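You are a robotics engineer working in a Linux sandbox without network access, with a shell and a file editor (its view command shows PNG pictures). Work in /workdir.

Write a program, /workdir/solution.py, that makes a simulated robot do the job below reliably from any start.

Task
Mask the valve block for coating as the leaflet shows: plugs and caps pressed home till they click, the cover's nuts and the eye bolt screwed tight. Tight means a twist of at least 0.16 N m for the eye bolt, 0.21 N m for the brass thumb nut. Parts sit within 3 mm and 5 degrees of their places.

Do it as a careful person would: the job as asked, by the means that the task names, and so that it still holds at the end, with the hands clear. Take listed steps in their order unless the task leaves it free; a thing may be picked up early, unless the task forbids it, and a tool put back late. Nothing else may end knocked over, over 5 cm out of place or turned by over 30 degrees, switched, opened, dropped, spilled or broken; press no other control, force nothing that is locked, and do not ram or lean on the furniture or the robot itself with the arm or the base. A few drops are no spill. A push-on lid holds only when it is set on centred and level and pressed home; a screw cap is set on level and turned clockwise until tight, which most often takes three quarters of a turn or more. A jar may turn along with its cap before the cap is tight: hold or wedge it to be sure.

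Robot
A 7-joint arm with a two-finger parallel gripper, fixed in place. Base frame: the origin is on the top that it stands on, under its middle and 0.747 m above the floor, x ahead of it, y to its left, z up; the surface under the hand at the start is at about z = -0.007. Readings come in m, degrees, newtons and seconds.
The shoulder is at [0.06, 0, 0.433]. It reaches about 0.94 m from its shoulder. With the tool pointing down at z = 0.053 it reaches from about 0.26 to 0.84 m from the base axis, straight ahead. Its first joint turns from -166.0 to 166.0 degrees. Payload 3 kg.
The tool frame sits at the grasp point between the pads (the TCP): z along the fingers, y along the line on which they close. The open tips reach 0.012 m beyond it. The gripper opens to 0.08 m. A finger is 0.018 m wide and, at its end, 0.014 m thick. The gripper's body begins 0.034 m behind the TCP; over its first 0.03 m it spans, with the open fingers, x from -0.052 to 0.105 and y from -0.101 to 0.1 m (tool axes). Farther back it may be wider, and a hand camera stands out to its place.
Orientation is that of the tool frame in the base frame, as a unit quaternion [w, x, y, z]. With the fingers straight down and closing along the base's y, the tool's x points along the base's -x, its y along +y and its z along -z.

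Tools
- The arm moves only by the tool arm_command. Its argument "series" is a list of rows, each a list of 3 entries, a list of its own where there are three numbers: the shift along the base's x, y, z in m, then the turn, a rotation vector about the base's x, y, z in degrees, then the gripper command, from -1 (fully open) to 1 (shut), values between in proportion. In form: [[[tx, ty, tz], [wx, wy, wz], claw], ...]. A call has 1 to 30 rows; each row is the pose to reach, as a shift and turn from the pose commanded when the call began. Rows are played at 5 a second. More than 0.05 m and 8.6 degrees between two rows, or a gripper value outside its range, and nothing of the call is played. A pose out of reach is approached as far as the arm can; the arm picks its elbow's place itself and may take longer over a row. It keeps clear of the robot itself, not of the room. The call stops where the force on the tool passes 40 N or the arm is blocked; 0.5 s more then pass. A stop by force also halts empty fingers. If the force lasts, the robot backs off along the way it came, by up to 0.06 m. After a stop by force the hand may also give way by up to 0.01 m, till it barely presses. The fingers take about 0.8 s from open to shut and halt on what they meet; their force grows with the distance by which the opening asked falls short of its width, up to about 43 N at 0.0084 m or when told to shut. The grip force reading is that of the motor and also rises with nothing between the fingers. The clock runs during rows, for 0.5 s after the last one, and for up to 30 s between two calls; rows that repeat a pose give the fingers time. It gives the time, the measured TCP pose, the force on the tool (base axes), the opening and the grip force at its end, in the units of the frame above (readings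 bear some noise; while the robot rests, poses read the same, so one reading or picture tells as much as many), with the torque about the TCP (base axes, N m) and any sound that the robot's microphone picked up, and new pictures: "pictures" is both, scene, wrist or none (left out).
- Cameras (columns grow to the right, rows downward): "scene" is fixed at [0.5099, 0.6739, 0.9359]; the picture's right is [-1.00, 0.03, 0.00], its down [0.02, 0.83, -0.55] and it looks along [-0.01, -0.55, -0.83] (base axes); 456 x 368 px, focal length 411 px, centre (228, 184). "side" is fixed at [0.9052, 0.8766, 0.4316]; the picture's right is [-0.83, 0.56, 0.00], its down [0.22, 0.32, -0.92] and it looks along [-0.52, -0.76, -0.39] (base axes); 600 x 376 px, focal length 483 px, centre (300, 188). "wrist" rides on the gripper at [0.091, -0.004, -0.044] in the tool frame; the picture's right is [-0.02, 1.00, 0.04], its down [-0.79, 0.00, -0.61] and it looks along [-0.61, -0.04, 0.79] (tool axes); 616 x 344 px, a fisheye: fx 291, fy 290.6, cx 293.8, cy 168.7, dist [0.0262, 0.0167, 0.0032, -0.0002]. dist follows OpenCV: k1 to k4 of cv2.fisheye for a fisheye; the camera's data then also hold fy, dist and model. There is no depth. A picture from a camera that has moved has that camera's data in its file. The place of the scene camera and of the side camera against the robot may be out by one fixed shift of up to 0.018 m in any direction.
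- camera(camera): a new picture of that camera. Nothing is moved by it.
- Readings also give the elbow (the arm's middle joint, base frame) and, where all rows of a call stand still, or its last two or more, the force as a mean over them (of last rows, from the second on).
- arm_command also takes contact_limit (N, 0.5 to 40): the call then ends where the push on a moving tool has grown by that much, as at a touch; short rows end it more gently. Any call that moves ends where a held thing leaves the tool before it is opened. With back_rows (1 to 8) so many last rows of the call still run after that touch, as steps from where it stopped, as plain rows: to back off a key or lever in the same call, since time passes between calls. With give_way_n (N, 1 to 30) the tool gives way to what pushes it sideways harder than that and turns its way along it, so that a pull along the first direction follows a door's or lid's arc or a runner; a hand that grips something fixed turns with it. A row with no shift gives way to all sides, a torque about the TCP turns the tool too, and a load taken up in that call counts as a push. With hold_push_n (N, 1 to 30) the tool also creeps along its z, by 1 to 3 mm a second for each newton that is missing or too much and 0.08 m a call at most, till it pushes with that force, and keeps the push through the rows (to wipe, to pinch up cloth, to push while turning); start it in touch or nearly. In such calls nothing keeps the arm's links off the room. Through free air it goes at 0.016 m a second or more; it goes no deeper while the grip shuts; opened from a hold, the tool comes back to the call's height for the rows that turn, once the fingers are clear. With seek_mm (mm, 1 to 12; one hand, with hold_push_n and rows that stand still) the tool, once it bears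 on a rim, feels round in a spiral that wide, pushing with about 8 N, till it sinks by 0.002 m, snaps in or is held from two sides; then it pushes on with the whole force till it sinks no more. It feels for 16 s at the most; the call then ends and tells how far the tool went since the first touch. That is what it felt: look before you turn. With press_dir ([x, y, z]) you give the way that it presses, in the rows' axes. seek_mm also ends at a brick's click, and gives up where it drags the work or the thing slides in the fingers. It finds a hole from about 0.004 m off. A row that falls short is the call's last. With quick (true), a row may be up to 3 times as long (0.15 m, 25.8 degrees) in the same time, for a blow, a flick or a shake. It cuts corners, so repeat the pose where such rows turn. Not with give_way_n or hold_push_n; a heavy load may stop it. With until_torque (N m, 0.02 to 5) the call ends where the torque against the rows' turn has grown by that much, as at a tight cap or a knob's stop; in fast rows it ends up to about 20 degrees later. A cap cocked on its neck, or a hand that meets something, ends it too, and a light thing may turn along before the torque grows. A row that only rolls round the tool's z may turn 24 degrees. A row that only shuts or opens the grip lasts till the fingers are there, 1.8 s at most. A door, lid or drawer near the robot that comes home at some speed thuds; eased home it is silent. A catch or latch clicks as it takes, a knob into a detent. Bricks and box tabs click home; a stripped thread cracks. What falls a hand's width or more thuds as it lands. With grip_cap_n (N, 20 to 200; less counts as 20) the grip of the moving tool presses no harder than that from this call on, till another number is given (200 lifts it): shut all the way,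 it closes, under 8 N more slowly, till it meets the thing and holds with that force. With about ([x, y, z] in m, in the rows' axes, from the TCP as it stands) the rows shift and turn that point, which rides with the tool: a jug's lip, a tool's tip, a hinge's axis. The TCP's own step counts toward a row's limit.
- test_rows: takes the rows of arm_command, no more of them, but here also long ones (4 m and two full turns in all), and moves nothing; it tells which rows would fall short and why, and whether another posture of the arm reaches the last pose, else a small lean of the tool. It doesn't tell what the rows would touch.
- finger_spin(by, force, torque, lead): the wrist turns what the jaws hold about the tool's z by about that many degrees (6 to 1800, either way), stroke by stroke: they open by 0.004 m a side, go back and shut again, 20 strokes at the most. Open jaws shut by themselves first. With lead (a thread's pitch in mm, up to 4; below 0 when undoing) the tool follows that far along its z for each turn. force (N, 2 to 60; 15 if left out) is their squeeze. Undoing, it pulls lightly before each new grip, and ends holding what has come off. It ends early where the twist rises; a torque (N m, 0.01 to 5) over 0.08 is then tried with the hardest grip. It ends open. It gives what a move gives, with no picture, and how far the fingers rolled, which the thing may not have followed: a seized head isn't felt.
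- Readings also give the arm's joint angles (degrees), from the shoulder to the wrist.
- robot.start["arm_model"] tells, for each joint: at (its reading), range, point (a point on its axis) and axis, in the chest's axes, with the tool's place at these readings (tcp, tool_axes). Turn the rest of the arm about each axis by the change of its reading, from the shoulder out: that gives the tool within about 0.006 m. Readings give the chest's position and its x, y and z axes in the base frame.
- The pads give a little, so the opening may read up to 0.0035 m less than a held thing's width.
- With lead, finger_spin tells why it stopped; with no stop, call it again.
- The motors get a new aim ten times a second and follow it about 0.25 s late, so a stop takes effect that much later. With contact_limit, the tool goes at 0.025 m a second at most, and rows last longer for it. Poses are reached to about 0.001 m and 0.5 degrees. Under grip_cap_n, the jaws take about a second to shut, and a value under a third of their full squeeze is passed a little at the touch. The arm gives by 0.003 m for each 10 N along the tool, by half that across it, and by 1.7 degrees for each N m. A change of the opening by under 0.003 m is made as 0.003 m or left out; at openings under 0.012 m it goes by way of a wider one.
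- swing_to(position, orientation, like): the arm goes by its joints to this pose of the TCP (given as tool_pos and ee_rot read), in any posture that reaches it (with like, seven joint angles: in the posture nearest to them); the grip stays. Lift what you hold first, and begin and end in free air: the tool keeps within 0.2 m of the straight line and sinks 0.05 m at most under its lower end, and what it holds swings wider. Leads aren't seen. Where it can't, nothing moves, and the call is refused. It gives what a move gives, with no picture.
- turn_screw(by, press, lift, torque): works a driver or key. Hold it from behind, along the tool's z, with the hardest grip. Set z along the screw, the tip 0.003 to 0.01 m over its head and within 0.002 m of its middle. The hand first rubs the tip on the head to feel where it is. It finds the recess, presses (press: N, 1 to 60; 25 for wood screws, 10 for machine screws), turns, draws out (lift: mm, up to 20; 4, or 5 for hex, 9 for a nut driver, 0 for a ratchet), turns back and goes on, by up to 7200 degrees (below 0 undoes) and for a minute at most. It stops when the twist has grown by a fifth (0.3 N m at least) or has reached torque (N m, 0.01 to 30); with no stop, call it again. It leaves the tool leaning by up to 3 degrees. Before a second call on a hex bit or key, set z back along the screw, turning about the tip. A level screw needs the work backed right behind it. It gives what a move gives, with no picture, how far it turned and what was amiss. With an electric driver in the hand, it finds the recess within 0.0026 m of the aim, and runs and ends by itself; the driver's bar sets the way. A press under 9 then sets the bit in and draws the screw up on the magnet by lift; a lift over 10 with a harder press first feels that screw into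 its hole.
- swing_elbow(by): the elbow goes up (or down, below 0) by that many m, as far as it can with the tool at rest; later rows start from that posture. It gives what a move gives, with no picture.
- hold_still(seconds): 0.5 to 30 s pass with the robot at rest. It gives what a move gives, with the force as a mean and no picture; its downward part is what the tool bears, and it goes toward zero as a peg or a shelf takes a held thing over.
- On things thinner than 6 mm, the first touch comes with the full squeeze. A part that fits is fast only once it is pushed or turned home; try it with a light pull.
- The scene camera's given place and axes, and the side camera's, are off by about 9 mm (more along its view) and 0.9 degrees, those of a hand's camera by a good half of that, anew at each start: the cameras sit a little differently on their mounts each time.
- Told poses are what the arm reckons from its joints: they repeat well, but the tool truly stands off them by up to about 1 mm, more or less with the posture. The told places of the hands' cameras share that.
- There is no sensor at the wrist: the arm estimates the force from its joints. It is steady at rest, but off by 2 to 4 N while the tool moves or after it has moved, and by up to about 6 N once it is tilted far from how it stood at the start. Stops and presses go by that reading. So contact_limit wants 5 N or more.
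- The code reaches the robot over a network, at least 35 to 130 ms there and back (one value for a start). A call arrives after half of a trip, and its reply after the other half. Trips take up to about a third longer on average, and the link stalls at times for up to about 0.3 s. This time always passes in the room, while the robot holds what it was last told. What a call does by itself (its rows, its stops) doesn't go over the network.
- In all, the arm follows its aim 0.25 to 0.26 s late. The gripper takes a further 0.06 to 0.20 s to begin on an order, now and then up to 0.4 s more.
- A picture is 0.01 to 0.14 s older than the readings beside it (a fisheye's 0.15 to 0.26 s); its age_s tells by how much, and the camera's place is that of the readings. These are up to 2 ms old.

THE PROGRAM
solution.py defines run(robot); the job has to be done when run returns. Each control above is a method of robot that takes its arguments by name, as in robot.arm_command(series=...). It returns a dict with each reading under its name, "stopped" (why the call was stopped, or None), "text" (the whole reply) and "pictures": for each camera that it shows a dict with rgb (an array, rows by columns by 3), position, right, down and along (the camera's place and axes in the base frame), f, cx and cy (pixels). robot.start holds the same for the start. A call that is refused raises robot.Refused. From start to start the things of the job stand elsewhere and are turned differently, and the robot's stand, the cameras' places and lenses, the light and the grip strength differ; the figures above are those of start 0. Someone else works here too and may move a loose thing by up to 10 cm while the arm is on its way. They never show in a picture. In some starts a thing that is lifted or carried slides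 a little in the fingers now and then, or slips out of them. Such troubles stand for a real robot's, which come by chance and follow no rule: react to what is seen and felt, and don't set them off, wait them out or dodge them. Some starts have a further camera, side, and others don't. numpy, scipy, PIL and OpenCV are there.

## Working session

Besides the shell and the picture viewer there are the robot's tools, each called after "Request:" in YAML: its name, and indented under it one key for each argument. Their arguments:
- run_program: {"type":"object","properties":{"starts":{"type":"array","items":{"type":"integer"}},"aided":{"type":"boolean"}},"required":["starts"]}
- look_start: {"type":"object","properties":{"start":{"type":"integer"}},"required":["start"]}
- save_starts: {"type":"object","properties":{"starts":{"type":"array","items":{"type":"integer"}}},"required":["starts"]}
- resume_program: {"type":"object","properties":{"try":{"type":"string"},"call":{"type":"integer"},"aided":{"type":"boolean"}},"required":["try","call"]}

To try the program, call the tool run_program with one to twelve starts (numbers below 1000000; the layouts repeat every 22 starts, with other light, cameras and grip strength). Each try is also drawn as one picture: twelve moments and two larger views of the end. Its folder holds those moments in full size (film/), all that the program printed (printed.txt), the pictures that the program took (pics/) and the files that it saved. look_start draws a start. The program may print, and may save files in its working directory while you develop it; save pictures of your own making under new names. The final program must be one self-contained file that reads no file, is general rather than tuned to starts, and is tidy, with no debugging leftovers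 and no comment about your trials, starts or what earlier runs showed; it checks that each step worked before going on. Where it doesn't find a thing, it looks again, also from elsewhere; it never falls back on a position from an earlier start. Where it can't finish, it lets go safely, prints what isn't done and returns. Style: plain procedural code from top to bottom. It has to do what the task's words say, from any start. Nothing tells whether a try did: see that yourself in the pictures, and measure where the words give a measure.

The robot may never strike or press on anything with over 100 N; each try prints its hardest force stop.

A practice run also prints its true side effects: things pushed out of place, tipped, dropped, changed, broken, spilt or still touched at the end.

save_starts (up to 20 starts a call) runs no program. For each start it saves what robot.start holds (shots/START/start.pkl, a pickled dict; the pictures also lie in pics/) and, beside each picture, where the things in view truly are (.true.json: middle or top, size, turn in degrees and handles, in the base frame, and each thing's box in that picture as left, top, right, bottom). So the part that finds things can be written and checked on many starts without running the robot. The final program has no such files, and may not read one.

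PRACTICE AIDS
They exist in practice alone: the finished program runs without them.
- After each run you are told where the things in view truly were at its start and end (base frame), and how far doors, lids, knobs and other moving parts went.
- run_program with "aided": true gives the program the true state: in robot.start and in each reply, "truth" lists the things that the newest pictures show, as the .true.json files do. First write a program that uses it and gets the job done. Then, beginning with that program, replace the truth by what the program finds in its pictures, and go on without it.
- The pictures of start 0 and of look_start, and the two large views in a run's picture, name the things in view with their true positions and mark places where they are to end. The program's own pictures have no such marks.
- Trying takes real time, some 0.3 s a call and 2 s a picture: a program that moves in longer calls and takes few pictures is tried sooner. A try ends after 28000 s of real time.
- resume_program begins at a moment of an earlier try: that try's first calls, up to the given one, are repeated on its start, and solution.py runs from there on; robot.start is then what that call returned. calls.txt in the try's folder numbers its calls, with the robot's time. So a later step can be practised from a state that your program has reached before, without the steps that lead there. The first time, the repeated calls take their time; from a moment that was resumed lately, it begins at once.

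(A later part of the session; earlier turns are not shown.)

```bash
cd /workdir && cat src/a_head.py src/b_pictures.py src/c_arm.py src/d_space.py
```

```text
"""Mask the valve block: plugs, stud caps, flange cover, thumb nuts and eye bolt.

Lengths are in metres and angles in degrees. A pose is a 4 x 4 matrix in the base frame.
All that is known of the robot and the bench is kept in one record, `job`.
"""
import cv2
import numpy as np
from scipy import ndimage
from scipy.optimize import least_squares, minimize
from scipy.sparse.csgraph import dijkstra
from scipy.spatial import ConvexHull
from scipy.spatial.transform import Rotation

UP = np.array([0.0, 0.0, 1.0])


class Record:
    """Named values that belong together."""

    def __init__(self, **values):
        vars(self).update(values)


class Trouble(Exception):
    """A step did not work out; the text tells what was seen or felt."""


# ---------------------------------------------------------------- geometry

def unit(v):
    v = np.asarray(v, float)
    return v / (np.linalg.norm(v, axis=-1, keepdims=True) + 1e-12)


def length(v):
    return np.linalg.norm(v, axis=-1)


def angle_between(a, b):
    return np.degrees(np.arccos(np.clip(np.sum(unit(a) * unit(b), -1), -1, 1)))


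def bearing(v):
    return np.degrees(np.arctan2(v[1], v[0]))


def wrapped(angle, period=360):
    return (angle + period / 2) % period - period / 2


def turn(axis, angle):
    """Rotation matrices about the axis 'x', 'y' or 'z'; the angle may be an array."""
    i = 'xyz'.index(axis)
    j, k = (i + 1) % 3, (i + 2) % 3
    c, s = np.cos(np.radians(angle)), np.sin(np.radians(angle))
    R = np.zeros(np.shape(angle) + (3, 3))
    R[..., i, i], R[..., j, j], R[..., k, k], R[..., k, j], R[..., j, k] = 1, c, c, s, -s
    return R


def turn_by(vector):
    return Rotation.from_rotvec(vector, degrees=True).as_matrix()


def turn_vector(R):
    return Rotation.from_matrix(R).as_rotvec(degrees=True)


def turn_onto(a, b):
    """The shortest rotation that takes direction a to direction b."""
    return turn_by(unit(np.cross(a, b)) * angle_between(a, b))


def pose(R=np.eye(3), at=(0, 0, 0)):
    T = np.zeros(np.broadcast_shapes(np.shape(R)[:-2], np.shape(at)[:-1]) + (4, 4))
    T[..., :3, :3], T[..., :3, 3], T[..., 3, 3] = R, at, 1
    return T


def shifted(T, by):
    return pose(T[..., :3, :3], T[..., :3, 3] + by)


def inverse(T):
    return np.linalg.inv(T)


def to_base(T, points):
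    return np.asarray(points) @ T[:3, :3].T + T[:3, 3]


def to_local(T, points):
    return (np.asarray(points) - T[:3, 3]) @ T[:3, :3]


def box(T, low, high):
    """A box between two corners that are given in the frame T."""
    low, high = np.array(low, float), np.array(high, float)
    return Record(T=pose(T[:3, :3], to_base(T, (low + high) / 2)), half=np.abs(high - low) / 2)


def box_distance(solid, points):
    d = np.abs(to_local(solid.T, points)) - solid.half
    return length(np.maximum(d, 0)) + np.minimum(d.max(-1), 0)


def box_skin(solid, step):
    """Points on the faces of a box, at most `step` apart."""
    ticks = [np.linspace(-1, 1, int(np.ceil(2 * h / step)) + 1) for h in solid.half]
    grid = np.stack(np.meshgrid(*ticks), -1).reshape(-1, 3)
    return to_base(solid.T, grid[np.abs(grid).max(1) == 1] * solid.half)


def tool_turn(heading, pitch=0.0, lean=0.0):
    """Tool axes. The hand camera faces `heading`; a positive pitch swings the fingers that way."""
    return turn('z', heading) @ turn('x', lean) @ turn('y', 180.0 - np.asarray(pitch))


# ---------------------------------------------------------------- pictures

def make_view(picture):
    """A picture with its lens data; `told` is the camera pose as given and `T` as corrected."""
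    axes = np.stack([picture['right'], picture['down'], picture['along']], 1)
    told = pose(Rotation.from_matrix(axes).as_matrix(), picture['position'])
    rgb = np.asarray(picture['rgb'], np.float32)
    return Record(rgb=rgb, log=np.log(cv2.GaussianBlur(rgb, (0, 0), 0.6) + 8), told=told, T=told,
                  focal=np.array([picture['f'], picture.get('fy', picture['f'])]),
                  centre=np.array([picture['cx'], picture['cy']]) - 0.5,
                  fisheye=picture['dist'] if picture.get('model') == 'fisheye' else None,
                  free=np.ones(rgb.shape[:2], np.float32))


def lens_radius(view, off_axis):
    if view.fisheye is None:
        return np.tan(np.minimum(off_axis, 1.5))
    return off_axis * np.polyval(np.r_[view.fisheye[::-1], 1], np.minimum(off_axis, 1.5) ** 2)


def project(view, points):
    """The pixels (column, row) at which points of the base frame are seen."""
    c = to_local(view.T, points)
    across = length(c[..., :2]) + 1e-12
    gain = lens_radius(view, np.arctan2(across, c[..., 2])) / across
    return view.centre + view.focal * c[..., :2] * gain[..., None]


def rays(view, pixels):
    """The directions in the base frame along which pixels look."""
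    flat = (np.asarray(pixels, float) - view.centre) / view.focal
    table = np.linspace(0, 1.5, 1500)
    off_axis = np.interp(length(flat), lens_radius(view, table), table)[..., None]
    return np.concatenate([unit(flat) * np.sin(off_axis), np.cos(off_axis)], -1) @ view.T[:3, :3].T


def on_level(view, pixels, z):
    """Where the rays of pixels meet the level plane at height z."""
    d = rays(view, pixels)
    return view.T[:3, 3] + d * (z - view.T[2, 3]) / np.minimum(d[..., 2:], -1e-3)


def sample(image, pixels):
    """Interpolated values of an image at pixels; zero outside it."""
    flat = np.asarray(pixels, np.float32).reshape(-1, 2)
    padded = np.pad(flat, ((0, -len(flat) % 256 + 256), (0, 0))).reshape(-1, 256, 2)
    values = cv2.remap(image, padded, None, cv2.INTER_LINEAR)
    return values.reshape((-1,) + image.shape[2:])[:len(flat)].reshape(np.shape(pixels)[:-1] + image.shape[2:])


def outline_mask(view, clouds, grow=0):
    """The pixels that convex bodies cover, each given as a cloud of points."""
    mask = np.zeros(view.rgb.shape[:2], np.uint8)
    for cloud in clouds:
        pixels = np.clip(project(view, cloud), -2000, 2000)
        cv2.fillConvexPoly(mask, cv2.convexHull(np.round(pixels * 8).astype(np.int32)), 1, shift=3)
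    return grown(mask, grow)


def grown(mask, by):
    disc = cv2.getStructuringElement(cv2.MORPH_ELLIPSE, (2 * abs(by) + 1,) * 2)
    return (cv2.dilate if by > 0 else cv2.erode)(mask.astype(np.uint8), disc) > 0


def blank_hand(view, mount, opening, margin):
    """Marks what the hand hides from its own camera, and the dark corners of the lens."""
    tool = view.T @ inverse(mount)
    clouds = [(box_skin(solid, 0.02) + [0, opening / 2, 0]) * [1, side, 1]
              for solid in FINGER for side in (1, -1)]
    clouds += [np.vstack(clouds[i:i + 3:2]) for i in (2, 3)]
    clouds += [box_skin(box(pose(), (-0.02, y, -0.06), (0.02, y + 0.021, -0.034)), 0.05)
               for y in np.arange(-0.104, 0.1, 0.021)]
    columns, rows = np.meshgrid(np.arange(view.rgb.shape[1]), np.arange(view.rgb.shape[0]))
    outer = length((np.stack([columns, rows], -1) - view.centre) / view.focal) > 0.98
    hidden = outline_mask(view, [to_base(tool, cloud) for cloud in clouds], margin)
    view.free = (~hidden & ~outer).astype(np.float32)


def level_grid(middle, reach, step):
    """A square of points around `middle`; its columns run along x and its rows along y."""
    ticks = np.arange(-round(reach / step), round(reach / step) + 1) * step
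    x, y = np.meshgrid(ticks, ticks)
    return np.stack([x, y, 0 * x], -1) + middle


def from_above(view, grid):
    """The picture laid onto a level grid (log colours), and how well each point of it is seen."""
    pixels = project(view, grid)
    sight = view.T[:3, 3] - grid
    weight = grown(sample(view.free, pixels) > 0.99, -2) * (sight[..., 2] / length(sight) ** 2) ** 2
    return sample(view.log, pixels), weight.astype(np.float32)


def blurred(image, sigma):
    return cv2.GaussianBlur(image, (0, 0), sigma)


def tint(log):
    """Colour without brightness."""
    return log - log.mean(-1, keepdims=True)


def circle(radius, count=32):
    angles = np.linspace(0, 2 * np.pi, count, endpoint=False)
    return radius * np.stack([np.cos(angles), np.sin(angles), 0 * angles], -1)


# ---------------------------------------------------------------- the arm's shape and postures

SHOULDER = np.array([0.06, 0, 0.433])
UPPER_ARM = np.array([0.0825, 0, 0.316])
FOREARM = np.array([-0.0825, 0, 0.384])
WRIST_TO_TCP = np.array([-0.088, 0, 0.207])
FULL_OPENING = 0.08
TIP = 0.012

STAND = [box(pose(), (-0.22, -0.135, 0.065), (0.148, 0.23, 0.103)),
         box(pose(), (-0.1, -0.1, -0.02), (0.11, 0.1, 0.07)),
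         box(pose(), (-0.08, -0.08, 0.1), (0.135, 0.08, 0.25)),
         box(pose(), (-0.2, 0.14, 0.1), (-0.12, 0.22, 1.3))]
COLUMN = box(pose(), (-0.01, -0.07, 0.2), (0.13, 0.07, 0.5))
HAND = [box(pose(), (-0.018, -0.101, -0.05), (0.018, 0.101, -0.034)),
        box(pose(), (-0.022, -0.104, -0.075), (0.022, 0.101, -0.045)),
        box(pose(), (-0.03, -0.104, -0.105), (0.03, 0.101, -0.075)),
        box(pose(), (-0.036, -0.095, -0.145), (0.036, 0.085, -0.105)),
        box(pose(), (-0.052, -0.016, -0.08), (-0.028, 0.016, -0.045)),
        box(pose(turn('y', -35), (0.088, 0, -0.066)), (-0.013, -0.02, -0.015), (0.017, 0.02, 0.014)),
        box(pose(turn('y', -25), (0.055, 0, -0.082)), (-0.03, -0.01, -0.006), (0.03, 0.01, 0.006))]
FINGER = [box(pose(), (-0.009, 0, -0.008), (0.009, 0.014, TIP)),
          box(pose(), (-0.0095, 0.008, -0.014), (0.0095, 0.02, -0.008)),
          box(pose(), (-0.0105, 0.011, -0.034), (0.0105, 0.026, -0.016))]
HAND_SKIN = np.vstack([box_skin(solid, 0.009) for solid in HAND])
FINGER_SKIN = np.vstack([box_skin(solid, 0.005) for solid in FINGER])


def finger_skin(opening):
    finger = FINGER_SKIN + [0, opening / 2, 0]
    return np.vstack([finger, finger * [1, -1, 1]])


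def arm_chain(q):
    """The tool's pose at joint angles q, and balls (middles, radii) that enclose the links."""
    R3 = turn('z', q[0]) @ turn('y', q[1]) @ turn('z', q[2])
    R4 = R3 @ turn('y', q[3])
    R5 = R4 @ turn('z', q[4])
    R6 = R5 @ turn('y', q[5])
    elbow = SHOULDER + R3 @ UPPER_ARM
    wrist = elbow + R4 @ FOREARM
    on_forearm = np.array([[0, 0, -0.3, 0.068], [0, 0, -0.23, 0.066], [0, 0.05, -0.16, 0.055],
                           [0, 0.075, -0.09, 0.045], [0, 0.075, -0.01, 0.062], [0, 0.01, 0, 0.066]])
    on_wrist = np.array([[-0.045, 0, 0, 0.062], [-0.088, 0, -0.03, 0.06], [-0.088, 0, 0.01, 0.056],
                         [-0.088, 0, 0.05, 0.052], [-0.088, 0, 0.085, 0.05]])
    middles = np.vstack([elbow, wrist + on_forearm[:, :3] @ R5.T, wrist + on_wrist[:, :3] @ R6.T])
    radii = np.r_[0.115, on_forearm[:, 3], on_wrist[:, 3]]
    return pose(R6 @ turn('z', q[6]), wrist + R6 @ WRIST_TO_TCP), middles, radii


def postures(job, poses):
    """Joint angles that reach the poses, with the last joint tried in steps: (pose's index, angles)."""
    steps = np.arange(job.limits[6, 0] + 5, job.limits[6, 1] - 4, 3.0)
    index, q7 = np.repeat(np.arange(len(poses)), len(steps)), np.tile(steps, len(poses))
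    R6 = poses[index, :3, :3] @ turn('z', -q7)
    back = np.einsum('nji,nj->ni', R6, SHOULDER - poses[index, :3, 3]) + WRIST_TO_TCP
    a, b = length(UPPER_ARM), length(FOREARM)
    cosine = (length(back) ** 2 - a * a - b * b) / (2 * a * b)
    q4 = angle_between(UPPER_ARM, FOREARM) + np.degrees(np.arccos(np.clip(cosine, -1, 1)))
    span = -(turn('y', -q4) @ UPPER_ARM + FOREARM)
    sine = -back[:, 1] / span[:, 0]
    twice = np.repeat(np.flatnonzero((cosine < 0.985) & (np.abs(sine) < 1)), 2)
    index, q7, q4, R6, back, span = (v[twice] for v in (index, q7, q4, R6, back, span))
    q5 = np.degrees(np.arcsin(sine[twice]))
    q5[1::2] = wrapped(180 - q5[1::2])
    q6 = wrapped(np.degrees(np.arctan2(np.cos(np.radians(q5)) * span[:, 0], span[:, 2])
                            - np.arctan2(back[:, 0], back[:, 2])))
    R3 = R6 @ turn('y', -q6) @ turn('z', -q5) @ turn('y', -q4)
    q1 = np.degrees(np.arctan2(R3[:, 1, 2], R3[:, 0, 2]))
    q2 = np.degrees(np.arccos(np.clip(R3[:, 2, 2], -1, 1)))
    q3 = np.degrees(np.arctan2(R3[:, 2, 1], -R3[:, 2, 0]))
    q = np.vstack([np.c_[q1, q2, q3, q4, q5, q6, q7],
                   np.c_[wrapped(q1 + 180), -q2, wrapped(q3 + 180), q4, q5, q6, q7]])
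    good = (joint_room(job, q).min(1) > 4) & (np.abs(q[:, 2]) < 100)
    return np.tile(index, 2)[good], q[good]


def joint_room(job, q):
    return np.minimum(q - job.limits[:, 0], job.limits[:, 1] - q)


def strain(job, q):
    """How awkward postures are: near their limits, twisted, stretched, or far from the present one."""
    cramped = (np.maximum(1 - joint_room(job, q) / 22, 0) ** 2).sum(-1)
    twisted = (q[..., 2] / 70) ** 2 + 0.5 * (q[..., 4] / 120) ** 2
    stretched = np.maximum(1 - (q[..., 3] - 35) / 25, 0) ** 2
    far = np.abs(q - job.q) @ [1, 1, 1, 1, 0.6, 0.6, 0.5] / 400
    return 1.5 * cramped + twisted + stretched + far


def nearest_posture(job, T, q):
    """The posture for a pose that the arm reaches smoothly from q, or None."""
    _, found = postures(job, T[None])
    if len(found) == 0:
        return None
    best = found[np.argmin(length(found - q))]
    return best if np.abs(best - q).max() < 35 else None


def raised(job, q, by):
    """A posture close to q with the TCP shifted by a vector; the tool may turn a little."""
    goal = arm_chain(q)[0][:3, 3] + by
    for _ in range(4):
        T = arm_chain(q)[0]
        moved = [arm_chain(q + step)[0] for step in np.eye(7)]
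        J = np.array([np.r_[M[:3, 3] - T[:3, 3], 0.001 * turn_vector(M[:3, :3] @ T[:3, :3].T)]
                      for M in moved]).T
        q = q + J.T @ np.linalg.solve(J @ J.T + 3e-7 * np.eye(6), np.r_[goal - T[:3, 3], 0, 0, 0])
        q = np.clip(q, job.limits[:, 0] + 5, job.limits[:, 1] - 5)
        q[3] = max(q[3], 40)
    return q


# ---------------------------------------------------------------- free space

WIDE_OPEN = 0.03
WALL_GAP = 0.14


def padded(solid, by):
    return Record(T=solid.T, half=solid.half + by)


def extend_room(job, points):
    """Walls are taken to be at least WALL_GAP beyond the hull of all that is known to be in the room."""
    job.room = ConvexHull(np.vstack([job.room.points, np.reshape(points, (-1, 3))[:, :2]]))


def depth_inside(hull, points):
    return -(points[..., :2] @ hull.equations[:, :2].T + hull.equations[:, 2]).max(-1)


def wall_distance(job, points):
    return WALL_GAP + depth_inside(job.room, points)


def furniture(job):
    """The large things that both the arm and the hand have to keep clear of."""
    solids = [padded(solid, 0.001) for solid in STAND]
    if job.leaflet is None:
        return solids + [box(pose(), (-1, -1, 0), (1.2, 1, 0.29))]
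    solids += [block_body(job), padded(job.leaflet, 0.015)]
    return solids + ([padded(job.holder, 0.003)] if job.holder else [])


def obstacles(job, without=None):
    """All boxes that the hand has to keep clear of."""
    if job.leaflet is None:
        return furniture(job)
    parts = [solid for part in job.parts if part is not without and part is not job.held
             for solid in part_boxes(job, part)]
    return furniture(job) + block_fittings(job) + parts


def hand_clearance(job, T, opening, solids):
    """How far the hand stays from the boxes, and all but its fingers from the bench and the walls."""
    fingers = to_base(T, finger_skin(opening))
    body = to_base(T, HAND_SKIN)
    least = min(WIDE_OPEN, body[:, 2].min() - job.bench, wall_distance(job, body[::7]).min())
    for points, reach, spare in ((fingers, 0.04 + opening / 2, 0), (body, 0.13, 0.001)):
        middle, lowest = points.mean(0), points[:, 2].min()
        for solid in solids + [COLUMN]:
            top = solid.T[2, 3] + np.abs(solid.T[2, :3]) @ solid.half
            if top > lowest - least - spare and box_distance(solid, middle) < reach + least:
                near = points[points[:, 2] <= top + least + spare]
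                least = min(least, box_distance(solid, near).min() - spare)
                if least < -0.01:
                    return least
    return least


def arm_clearance(job, q):
    _, middles, radii = arm_chain(q)
    gaps = [box_distance(solid, middles) - radii for solid in furniture(job)]
    gaps += [middles[:, 2] - radii - job.bench - 0.025, wall_distance(job, middles) - radii + 0.015,
             (box_distance(COLUMN, middles) - radii)[4:]]
    return min(WIDE_OPEN, np.concatenate(gaps).min())


def clearance(job, q, solids):
    """The least gap that the arm, the hand and what it holds leave in a posture."""
    T = arm_chain(q)[0]
    gaps = [arm_clearance(job, q), hand_clearance(job, T, job.opening, solids), T[2, 3] - 0.016 - job.bench]
    if job.held:
        load = to_base(T @ job.in_hand, np.vstack(shape(job, job.held.kind))[::3])
        gaps += [load[:, 2].min() - job.bench] + [box_distance(solid, load).min() for solid in solids]
    return min(gaps)


def reachable(job, poses, costs):
    """Yields those of the poses that the arm reaches, each with its best posture, the cheapest first."""
    index, q = postures(job, poses)
    cost = np.asarray(costs)[index] + strain(job, q)
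    tried = np.zeros(len(poses), int)
    for k in np.argsort(cost):
        if tried[index[k]] < 4:
            tried[index[k]] += 1
            if arm_clearance(job, q[k]) > 0.008:
                tried[index[k]] = 4
                yield Record(index=index[k], T=poses[index[k]], q=q[k], cost=cost[k])


def leg_is_clear(job, a, b, solids):
    """Whether the joints can go straight from a to b; gaps may be as narrow as at the leg's ends."""
    ends = [(arm_chain(q)[0][:3, 3], clearance(job, q, solids)) for q in (a, b)]
    count = int(np.abs(b - a) @ [0.8, 0.8, 0.7, 0.6, 0.25, 0.25, 0.15]) + 3
    for share in sorted(np.linspace(0, 1, count)[1:-1], key=lambda s: s * 7 % 1):
        q = a + share * (b - a)
        at = arm_chain(q)[0][:3, 3]
        needed = min([0.02] + [gap - 0.002 + 0.1 * length(at - end) for end, gap in ends])
        if clearance(job, q, solids) < needed:
            return False
    return True


def waypoints(job, ends):
    """Postures by which the arm may get from one end to the other: lifted, drawn back, or tucked in."""
    stops, places = [], [arm_chain(q)[0] for q in ends]
    for q, T in zip(ends, places):
        outward, inward = unit(T[:3, 3] * [1, 1, 0]), job.middle + UP * 0.2 - T[:3, 3]
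        stops += [raised(job, q, by) for by in (
            UP * 0.05, UP * 0.1, UP * 0.18, UP * 0.28, -0.06 * T[:3, 2], -0.15 * T[:3, 2], inward / 2, inward,
            0.06 * outward + 0.03 * UP, 0.14 * outward + 0.1 * UP, 0.2 * outward + 0.25 * UP)]
    azimuths = np.linspace(bearing(places[0][:, 3]), bearing(places[1][:, 3]), 3)
    return stops + [np.array([azimuth, 5, 0, 135, 0, 40, q7])
                    for azimuth in azimuths for q7 in np.linspace(ends[0][6], ends[1][6], 3)]


def shortest_way(job, stops, solids):
    """The stops along the shortest chain of clear legs from the first stop to the second, or None."""
    lengths = length(stops[:, None] - stops) + 25
    clear = np.zeros(lengths.shape, bool)
    while True:
        before = dijkstra(lengths, indices=1, return_predecessors=True)[1]
        if before[0] < 0:
            return None
        chain = [0]
        while chain[-1] != 1:
            chain.append(before[chain[-1]])
        for a, b in zip(chain, chain[1:]):
            clear[a, b] = clear[a, b] or leg_is_clear(job, stops[a], stops[b], solids)
            if not clear[a, b]:
                lengths[a, b] = lengths[b, a] = 0
                break
        else:
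            return list(stops[chain[1:]])


def route(job, goal):
    """Postures that lead from the present one to `goal` through free space, or None."""
    solids, ends = obstacles(job), [job.q, goal]
    if leg_is_clear(job, *ends, solids):
        return [goal]
    planned = waypoints(job, ends)
    scattered = np.repeat(planned + 8 * ends, 3, 0)
    scattered = np.clip(job.chance.normal(scattered, 12), job.limits[:, 0] + 5, job.limits[:, 1] - 5)
    for stops in (planned, planned + [q for q in scattered if q[3] > 40]):
        way = shortest_way(job, np.array(ends + [q for q in stops if clearance(job, q, solids) > 0.012]), solids)
        if way:
            return way
    return None
```

```bash
cd /workdir && cat src/e_moves.py src/f_block.py src/g_around.py
```

```text
# ---------------------------------------------------------------- moving and looking

def take_readings(job, reply):
    w, x, y, z = reply['ee_rot']
    job.tool = pose(Rotation.from_quat([x, y, z, w]).as_matrix(), reply['tool_pos'])
    job.q, job.opening = np.array(reply['joint angles'], float), reply['opening']
    job.force = np.array(reply['wrist_force'], float)


def call(job, control, **arguments):
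    """Works one control of the robot and takes over its readings."""
    try:
        reply = getattr(job.robot, control)(**arguments)
    except job.robot.Refused as refusal:
        raise Trouble(f'the robot refused {control}: {refusal}') from refusal
    take_readings(job, reply)
    return reply


def move(job, T, step=0.02, rest=0, **options):
    """Takes the tool straight to a pose, `step` in each row, and stays there for `rest` rows."""
    shift, spin = T[:3, 3] - job.tool[:3, 3], turn_vector(T[:3, :3] @ job.tool[:3, :3].T)
    count = min(int(max(length(shift) / step, length(spin) / 6)) + 1, 30 - rest)
    shares = np.minimum(np.arange(1, count + rest + 1) / count, 1)
    rows = [[(share * shift).tolist(), (share * spin).tolist(), job.claw] for share in shares]
    return call(job, 'arm_command', series=rows, **options)


def move_freely(job, T, step=0.02):
    reply = move(job, T, step)
    if reply['stopped'] or length(T[:3, 3] - job.tool[:3, 3]) > 0.004:
        raise Trouble(f'a move ended short: {reply["stopped"]}')


def stay(job, rows, **options):
    return call(job, 'arm_command', series=[[[0, 0, 0], [0, 0, 0], job.claw]] * rows, **options)


def set_fingers(job, opening):
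    job.claw = float(np.clip(1 - 2 * opening / FULL_OPENING, -1, 1))
    return stay(job, 2)


def swing(job, q, T=None):
    """Takes the joints straight to a posture, in parts where they turn far or the tool would swing wide."""
    line = np.array([arm_chain(job.q + share * (q - job.q))[0][:3, 3] for share in np.linspace(0, 1, 9)])
    wide = length(line - np.linspace(line[0], line[-1], 9)).max() > 0.14
    if wide or line[:, 2].min() < line[[0, -1], 2].min() - 0.035 or np.abs(q - job.q).max() > 130:
        swing(job, (job.q + q) / 2)
        return swing(job, q, T)
    T = arm_chain(q)[0] if T is None else T
    x, y, z, w = Rotation.from_matrix(T[:3, :3]).as_quat().tolist()
    try:
        reply = call(job, 'swing_to', position=T[:3, 3].tolist(), orientation=[w, x, y, z], like=q.tolist())
    except Trouble:
        if np.abs(q - job.q).max() < 25:
            raise
        swing(job, (job.q + q) / 2)
        return swing(job, q, T)
    if reply['stopped']:
        raise Trouble(f'a swing ended short: {reply["stopped"]}')


def travel(job, T, q):
    """Takes the tool through free space to a pose, in the posture q."""
    stops = route(job, q)
    if stops is None:
        raise Trouble('no free way leads there')
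    for stop in stops[:-1]:
        swing(job, stop)
    swing(job, q, T)


def look(job):
    """A picture from the hand camera, once the arm has come to rest."""
    call(job, 'hold_still', seconds=0.5)
    view = make_view(job.robot.camera(camera='wrist')['pictures']['wrist'])
    view.T = view.told @ job.camera_fix
    blank_hand(view, job.mount @ job.camera_fix, job.opening, 5 if job.calibrated else 25)
    return view


def in_sight(eye, point, solids):
    line = point + unit(eye - point) * np.arange(0.012, length(eye - point), 0.006)[:, None]
    return all(box_distance(solid, line).min() > 0.004 for solid in solids)


def look_at(job, point, distance, sides=UP, facing=None):
    """Looks at a point from about that far and, as nearly as the arm can, from one of the given sides."""
    mount, solids = job.mount @ job.camera_fix, obstacles(job)
    heading, pitch, lean, rise, far = (v.ravel() for v in np.meshgrid(
        np.arange(0, 360, 20.0), [-60, -40, -20, 0, 20], [-20, 0, 20], [-0.2, 0.05], [1, 1.4, 2], indexing='ij'))
    R = tool_turn(heading, pitch, lean)
    sight = np.einsum('nij,nj->ni', R @ mount[:3, :3], unit(np.c_[0 * rise, rise, 0 * rise + 1]))
    eyes = point - sight * distance * far[:, None]
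    poses = pose(R, eyes - R @ mount[:3, 3])
    astray = angle_between(-sight[:, None], np.reshape(sides, (-1, 3))).min(1)
    costs = (astray / 25) ** 2 + 3 * (far - 1) + np.abs(lean) / 150
    if facing is not None:
        costs += (wrapped(heading - facing) / 40) ** 2
    chosen = np.argsort(costs)[:600]
    screens = [solid for solid in (job.leaflet, job.holder, *STAND) if solid]
    for way in reachable(job, poses[chosen], costs[chosen]):
        if in_sight(eyes[chosen[way.index]], point, screens) and clearance(job, way.q, solids) > 0.02:
            travel(job, way.T, way.q)
            return look(job)
    raise Trouble('there is no place to look from')


# ---------------------------------------------------------------- the valve block

# The block's frame lies in the middle of its top, x along it and away from the flange.
# All sizes of the kit are for a block 0.26 m long; job.size tells how much larger this one is.
BLOCK = np.array([0.26, 0.119, 0.0385])
HOLES = [('red', 0.0463, 0, 0.0100), ('red', 0.1124, 0, 0.0100),
         ('blue', 0.0132, 0, 0.0071), ('blue', 0.0463, 0.0389, 0.0071), ('blue', 0.0793, -0.0389, 0.0071),
         ('green', 0.0793, 0, 0.005), ('green', 0.0463, -0.0389, 0.005),
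         ('eye bolt', -0.0296, 0.0038, 0.0045),
         ('open', -0.0296, -0.0408, 0.0071), ('open', 0.0793, 0.0389, 0.0071)]
STUDS = [('cap', x, y, 0.004, 0.0198) for x in (0.0132, 0.1123) for y in (0.0408, -0.0408)]
STUDS += [('nut', -0.0975, y, 0.003, 0.0303) for y in (0.035, -0.035)]
FLANGE = ((-0.119, -0.0486, 0), (-0.0755, 0.0486, 0.0039))
# The kinds of part in the leaflet's order, and the height of a part's lower end once it is set in place.
ORDER = {'red': -0.0112, 'blue': -0.0112, 'green': -0.0112, 'cap': 0.0, 'cover': 0.005, 'nut': 0.0263,
         'eye bolt': -0.004}


def list_seats():
    """The places of the parts in their order; `rim` is the height at which a part that misses is stopped."""
    places = [(kind, x, y, 0, number) for number, (kind, x, y, _) in enumerate(HOLES)]
    places += [(kind, x, y, top, None) for kind, x, y, _, top in STUDS]
    places += [('cover', STUDS[-1][1], 0, STUDS[-1][4], None)]
    return [Record(kind=kind, at=np.array([x, y, ORDER[kind]]), rim=rim, hole=hole)
            for wanted in ORDER for kind, x, y, rim, hole in places if kind == wanted]


def pattern_sum(image, offsets, step):
    """For each cell of a level grid, the mean of the image at the given offsets from it."""
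    cells = np.round(offsets[:, :2] / step).astype(int)
    pad = np.abs(cells).max()
    padded, (rows, columns) = np.pad(image, pad), image.shape
    return sum(padded[pad + y:pad + y + rows, pad + x:pad + x + columns] for x, y in cells) / len(cells)


def find_block(view, middle, reach):
    """The block as a grey slab with its pattern of dark holes: (score, pose, size)."""
    step = 0.003
    grid = level_grid(middle, reach, step)
    log, weight = from_above(view, grid)
    seen = weight > 0
    if seen.mean() < 0.05:
        return 0, pose(), 1
    light, blue = log.mean(-1), blurred(log[..., 2] - log[..., 0], 1)
    dark = seen * np.clip((blurred(light, 3.5) - blurred(light, 1)) / 0.2, 0, 1)
    grey = seen * np.clip((blue - np.percentile(blue[seen], 25) - 0.06) / 0.12, 0, 1)
    holes = np.array([[x, y, 0] for _, x, y, _ in HOLES])
    plain = np.array([[x, y, 0] for x in (-0.058, -0.008) for y in (-0.04, -0.02, 0.02, 0.04)])
    rim = np.array([[x, y, 0] for x in (-1, -0.5, 0, 0.5, 1) for y in (-1, 0, 1) if abs(x) == 1 or y])
    layers = ((dark, holes), (dark, plain), (grey, rim * [0.118, 0.05, 0]), (grey, rim * [0.155, 0.085, 0]))
    best = (0, pose(), 1)
    for size in (0.94, 0.98, 1.02, 1.06, 1.1):
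        for yaw in np.arange(0, 360, 3):
            R = turn('z', yaw)
            spots, flat, inside, outside = (pattern_sum(image, size * at @ R.T, step) for image, at in layers)
            score = (spots - flat) * np.maximum(inside - outside, 0)
            if score.max() > best[0]:
                best = (score.max(), pose(R, grid.reshape(-1, 3)[score.argmax()]), size)
    return best


def peak_offsets(strength):
    """The place (in cells, interpolated) and height of the highest value in each row."""
    rows = np.arange(len(strength))
    at = strength[:, 1:-1].argmax(1) + 1
    before, top, after = (strength[rows, at + k] for k in (-1, 0, 1))
    return at + np.clip(0.5 * (before - after) / np.minimum(before - 2 * top + after, -1e-9), -1, 1), top


def measure_hole(view, middle, radius, search):
    """The middle of a dark round hole in a level face near `middle`, or None where none is seen."""
    pixel = length(middle - view.T[:3, 3]) / view.focal[0]
    light, spokes = np.sqrt(view.rgb.mean(-1)), circle(1, 40)
    if sample(view.free, project(view, middle + spokes * radius * 1.2)).min() < 0.99:
        return None
    trials = level_grid(middle, search, max(pixel * 0.7, search / 10)).reshape(-1, 1, 3)
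    outside, inside = (sample(light, project(view, trials + spokes[::2] * (radius + k * pixel))) for k in (1.2, -1.2))
    middle = trials[np.tanh(outside - inside).mean(1).argmax(), 0]
    across = np.arange(-12, 13) * pixel / 4
    for _ in range(2):
        profiles = sample(light, project(view, middle + spokes[:, None] * (radius + across)[:, None]))
        at, slope = peak_offsets(ndimage.gaussian_filter1d(profiles, 2.5, axis=1, order=1))
        found = across[0] + at * pixel / 4
        design, weight = np.c_[spokes[:, :2], np.ones(len(spokes))], np.clip(slope / 0.06, 0.01, 1)
        misfit = np.zeros(len(spokes))
        for _ in range(5):
            w = weight / (1 + (misfit / (0.5 * pixel)) ** 2)
            fit = np.linalg.lstsq(design * w[:, None], found * w, rcond=None)[0]
            misfit = design @ fit - found
        middle = middle + [fit[0], fit[1], 0]
    round_enough = np.mean((np.abs(misfit) < 0.7 * pixel) & (slope > 0.025)) > 0.7
    return middle if round_enough and abs(fit[2]) < 0.06 * radius + 0.6 * pixel else None


def sight_holes(job, view, search, block=None):
    """The empty holes that a view shows: rows of (x, y, z in the block's frame, column, row)."""
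    block = job.block if block is None else block
    rows = []
    for number, (_, x, y, radius) in enumerate(HOLES):
        if number not in job.filled:
            middle = measure_hole(view, to_base(block, job.size * np.array([x, y, 0])), job.size * radius, search)
            if middle is not None:
                rows.append(np.r_[x, y, 0, project(view, middle)])
    return np.reshape(rows, (-1, 5))


def calibrate(job, views):
    """Finds from the holes sighted in several views where the block stands, how large it is, and
    how the hand camera truly sits. Gives the typical misfit in pixels."""
    def adopt(p):
        job.camera_fix = pose(turn_by(p[:3]), p[3:6] / 1000)
        job.block, job.size = pose(turn('z', p[6]), p[7:10] / 1000), p[10] / 100
        job.bench = job.block[2, 3] - job.size * BLOCK[2]
        for view in views:
            view.T = view.told @ job.camera_fix

    def misfits(p):
        adopt(p)
        seen = [(project(view, to_base(job.block, job.size * view.holes[:, :3])) - view.holes[:, 3:]).ravel()
                for view in views]
        expected = np.r_[p[:3] / 0.6, p[3:6] / 5, (job.bench + 0.005) / 0.008, (job.size - 1.02) / 0.08]
        return np.concatenate(seen + [0.2 * expected])

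    start = np.r_[turn_vector(job.camera_fix[:3, :3]), 1000 * job.camera_fix[:3, 3],
                  bearing(job.block[:, 0]), 1000 * job.block[:3, 3], 100 * job.size]
    fit = least_squares(misfits, start, loss='soft_l1', f_scale=0.4)
    fit = least_squares(misfits, fit.x, loss='cauchy', f_scale=0.5)
    return np.median(np.abs(misfits(fit.x)))


def block_body(job):
    return box(job.block, job.size * BLOCK * [-0.5, -0.5, -1], job.size * BLOCK * [0.5, 0.5, 0])


def block_fittings(job):
    """Boxes around the studs and the flange."""
    corners = [((x - radius, y - radius, 0), (x + radius, y + radius, top)) for _, x, y, radius, top in STUDS]
    return [box(job.block, *job.size * np.array(pair)) for pair in corners + [FLANGE]]


# ---------------------------------------------------------------- the leaflet and the parts' holder

LEAFLET = np.array([0.40, 0.295])
LEAFLET_SLOPE = 55
HOLDER = np.array([0.164, 0.091, 0.021])


def polish(score, start, steps, rounds=200):
    """The values near `start` with the highest score, and that score."""
    start, steps = np.array(start, float), np.array(steps, float)
    simplex = np.vstack([np.zeros(len(start)), np.eye(len(start))])
    fit = minimize(lambda p: -score(start + p * steps), simplex[0], method='Nelder-Mead',
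                   options=dict(initial_simplex=simplex, maxfev=rounds, xatol=0.03, fatol=np.inf))
    return start + fit.x * steps, -fit.fun


def find_leaflet(job, views):
    """The leaflet as a light, sloping card on the darker bench: (score, the space that it takes)."""
    maps = [np.dstack([blurred(cv2.dilate(view.log[..., 1:].mean(-1), np.ones((3, 3))), 1.5) * view.free,
                       view.free]) for view in views]
    edge = [(x, 0, 0, -1) for x in np.linspace(-0.46, 0.46, 8)]
    edge += [(x, y, 2 * x, 0) for x in (-0.5, 0.5) for y in (0.06, 0.17, 0.3, 0.5)]
    edge = np.array(edge)

    def contrast(x, y, yaw, size, band):
        flat = edge[:, :2] * LEAFLET * size + np.array([-band, band])[:, None, None] * edge[:, 2:]
        points = flat @ (turn('z', yaw) @ turn('x', LEAFLET_SLOPE))[:, :2].T
        points = points + np.stack([x, y, 0 * x + job.bench], -1)[..., None, None, :]
        total, count = 0, 0.5
        for view, image in zip(views, maps):
            light, free = np.moveaxis(sample(image, project(view, points)), -1, 0)
            seen = free.min(-2) > 0.99
            total = total + seen * np.tanh((light[..., 0, :] - light[..., 1, :]) / 0.7)
            count = count + seen
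        sides = (total / count).reshape(np.shape(x) + (4, 4)).mean(-1)
        return (sides.mean(-1) + sides.min(-1)) / 2

    x, y, _ = level_grid(to_base(job.block, (0, 0.15, 0)), 0.4, 0.02).reshape(-1, 3).T
    trials = [(bearing(job.block[:, 0]) + yaw, size) for yaw in range(-72, 73, 6) for size in (0.98, 1.07, 1.16)]
    scores = np.array([contrast(x, y, yaw, size, 0.02) for yaw, size in trials])
    k, i = np.unravel_index(scores.argmax(), scores.shape)
    found = [x[i], y[i], *trials[k]]
    for band in (0.016, 0.008):
        found, score = polish(lambda p: contrast(*p, band), found, [0.008, 0.008, 2, 0.03])
    width, height = LEAFLET * found[3]
    face = pose(turn('z', found[2]) @ turn('x', LEAFLET_SLOPE), (found[0], found[1], job.bench))
    return score, box(face, (-width / 2, 0, -0.12), (width / 2, height, 0))


def hidden_by(view, solids, grow):
    return outline_mask(view, [box_skin(solid, 0.05) for solid in solids
                               if angle_between(view.T[:3, 2], solid.T[:3, 3] - view.T[:3, 3]) < 85], grow)


def edge_slopes(view, grid, free):
    """How the picture's colour changes over a level grid: the products xx, xy, yy and a weight."""
    pixels = project(view, grid)
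    log, weight = from_above(view, grid)
    log = blurred(log + 1.5 * tint(log), 0.7)
    gy, gx = np.gradient(log, axis=(0, 1))
    weight = np.sqrt(weight) * grown(sample(free, pixels) > 0.99, -2)
    return (gx * gx).mean(-1), (gx * gy).mean(-1), (gy * gy).mean(-1), weight


def find_holder(job, views):
    """The wooden holder, on any of its faces, by the four edges of its top: (score, its box)."""
    step, yaws = 0.003, np.arange(0, 180, 3)
    frees = [view.free * ~hidden_by(view, [block_body(job), job.leaflet, STAND[0]], 2) for view in views]
    best = (0, None)
    for order in ((0, 1, 2), (0, 2, 1), (1, 2, 0)):
        long, wide, high = job.size * HOLDER[list(order)]
        grid = level_grid(np.r_[to_base(job.block, (0.12, 0, 0))[:2], job.bench + high], 0.45, step)
        slopes = [edge_slopes(view, grid, free) for view, free in zip(views, frees)]
        weights = sum(slope[3] for slope in slopes) + 0.5
        edges = {}
        for yaw in yaws:
            c, s = np.float32(turn('z', yaw)[:2, 0])
            edges[yaw] = 0.1 / weights
            for xx, xy, yy, weight in slopes:
                across = c * c * xx + 2 * c * s * xy + s * s * yy
                edges[yaw] += weight / weights * across / (across + 8 * (xx + yy - across) + 0.025 ** 2)
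        along = np.linspace(-0.44, 0.44, 12)[:, None]
        for yaw in yaws:
            x, y, _ = turn('z', yaw).T
            sides = [pattern_sum(edges[yaw], end * long * x + along[::2] * wide * y, step) for end in (-0.5, 0.5)]
            sides += [pattern_sum(edges[(yaw + 90) % 180], end * wide * y + along * long * x, step)
                      for end in (-0.5, 0.5)]
            score = (sides[0] * sides[1]) ** 0.2 * (sides[2] * sides[3]) ** 0.3
            if score.max() > best[0]:
                top = pose(turn('z', yaw), grid.reshape(-1, 3)[score.argmax()])
                best = (score.max(), box(top, (-long / 2, -wide / 2, -high), (long / 2, wide / 2, 0)))
    return best
```

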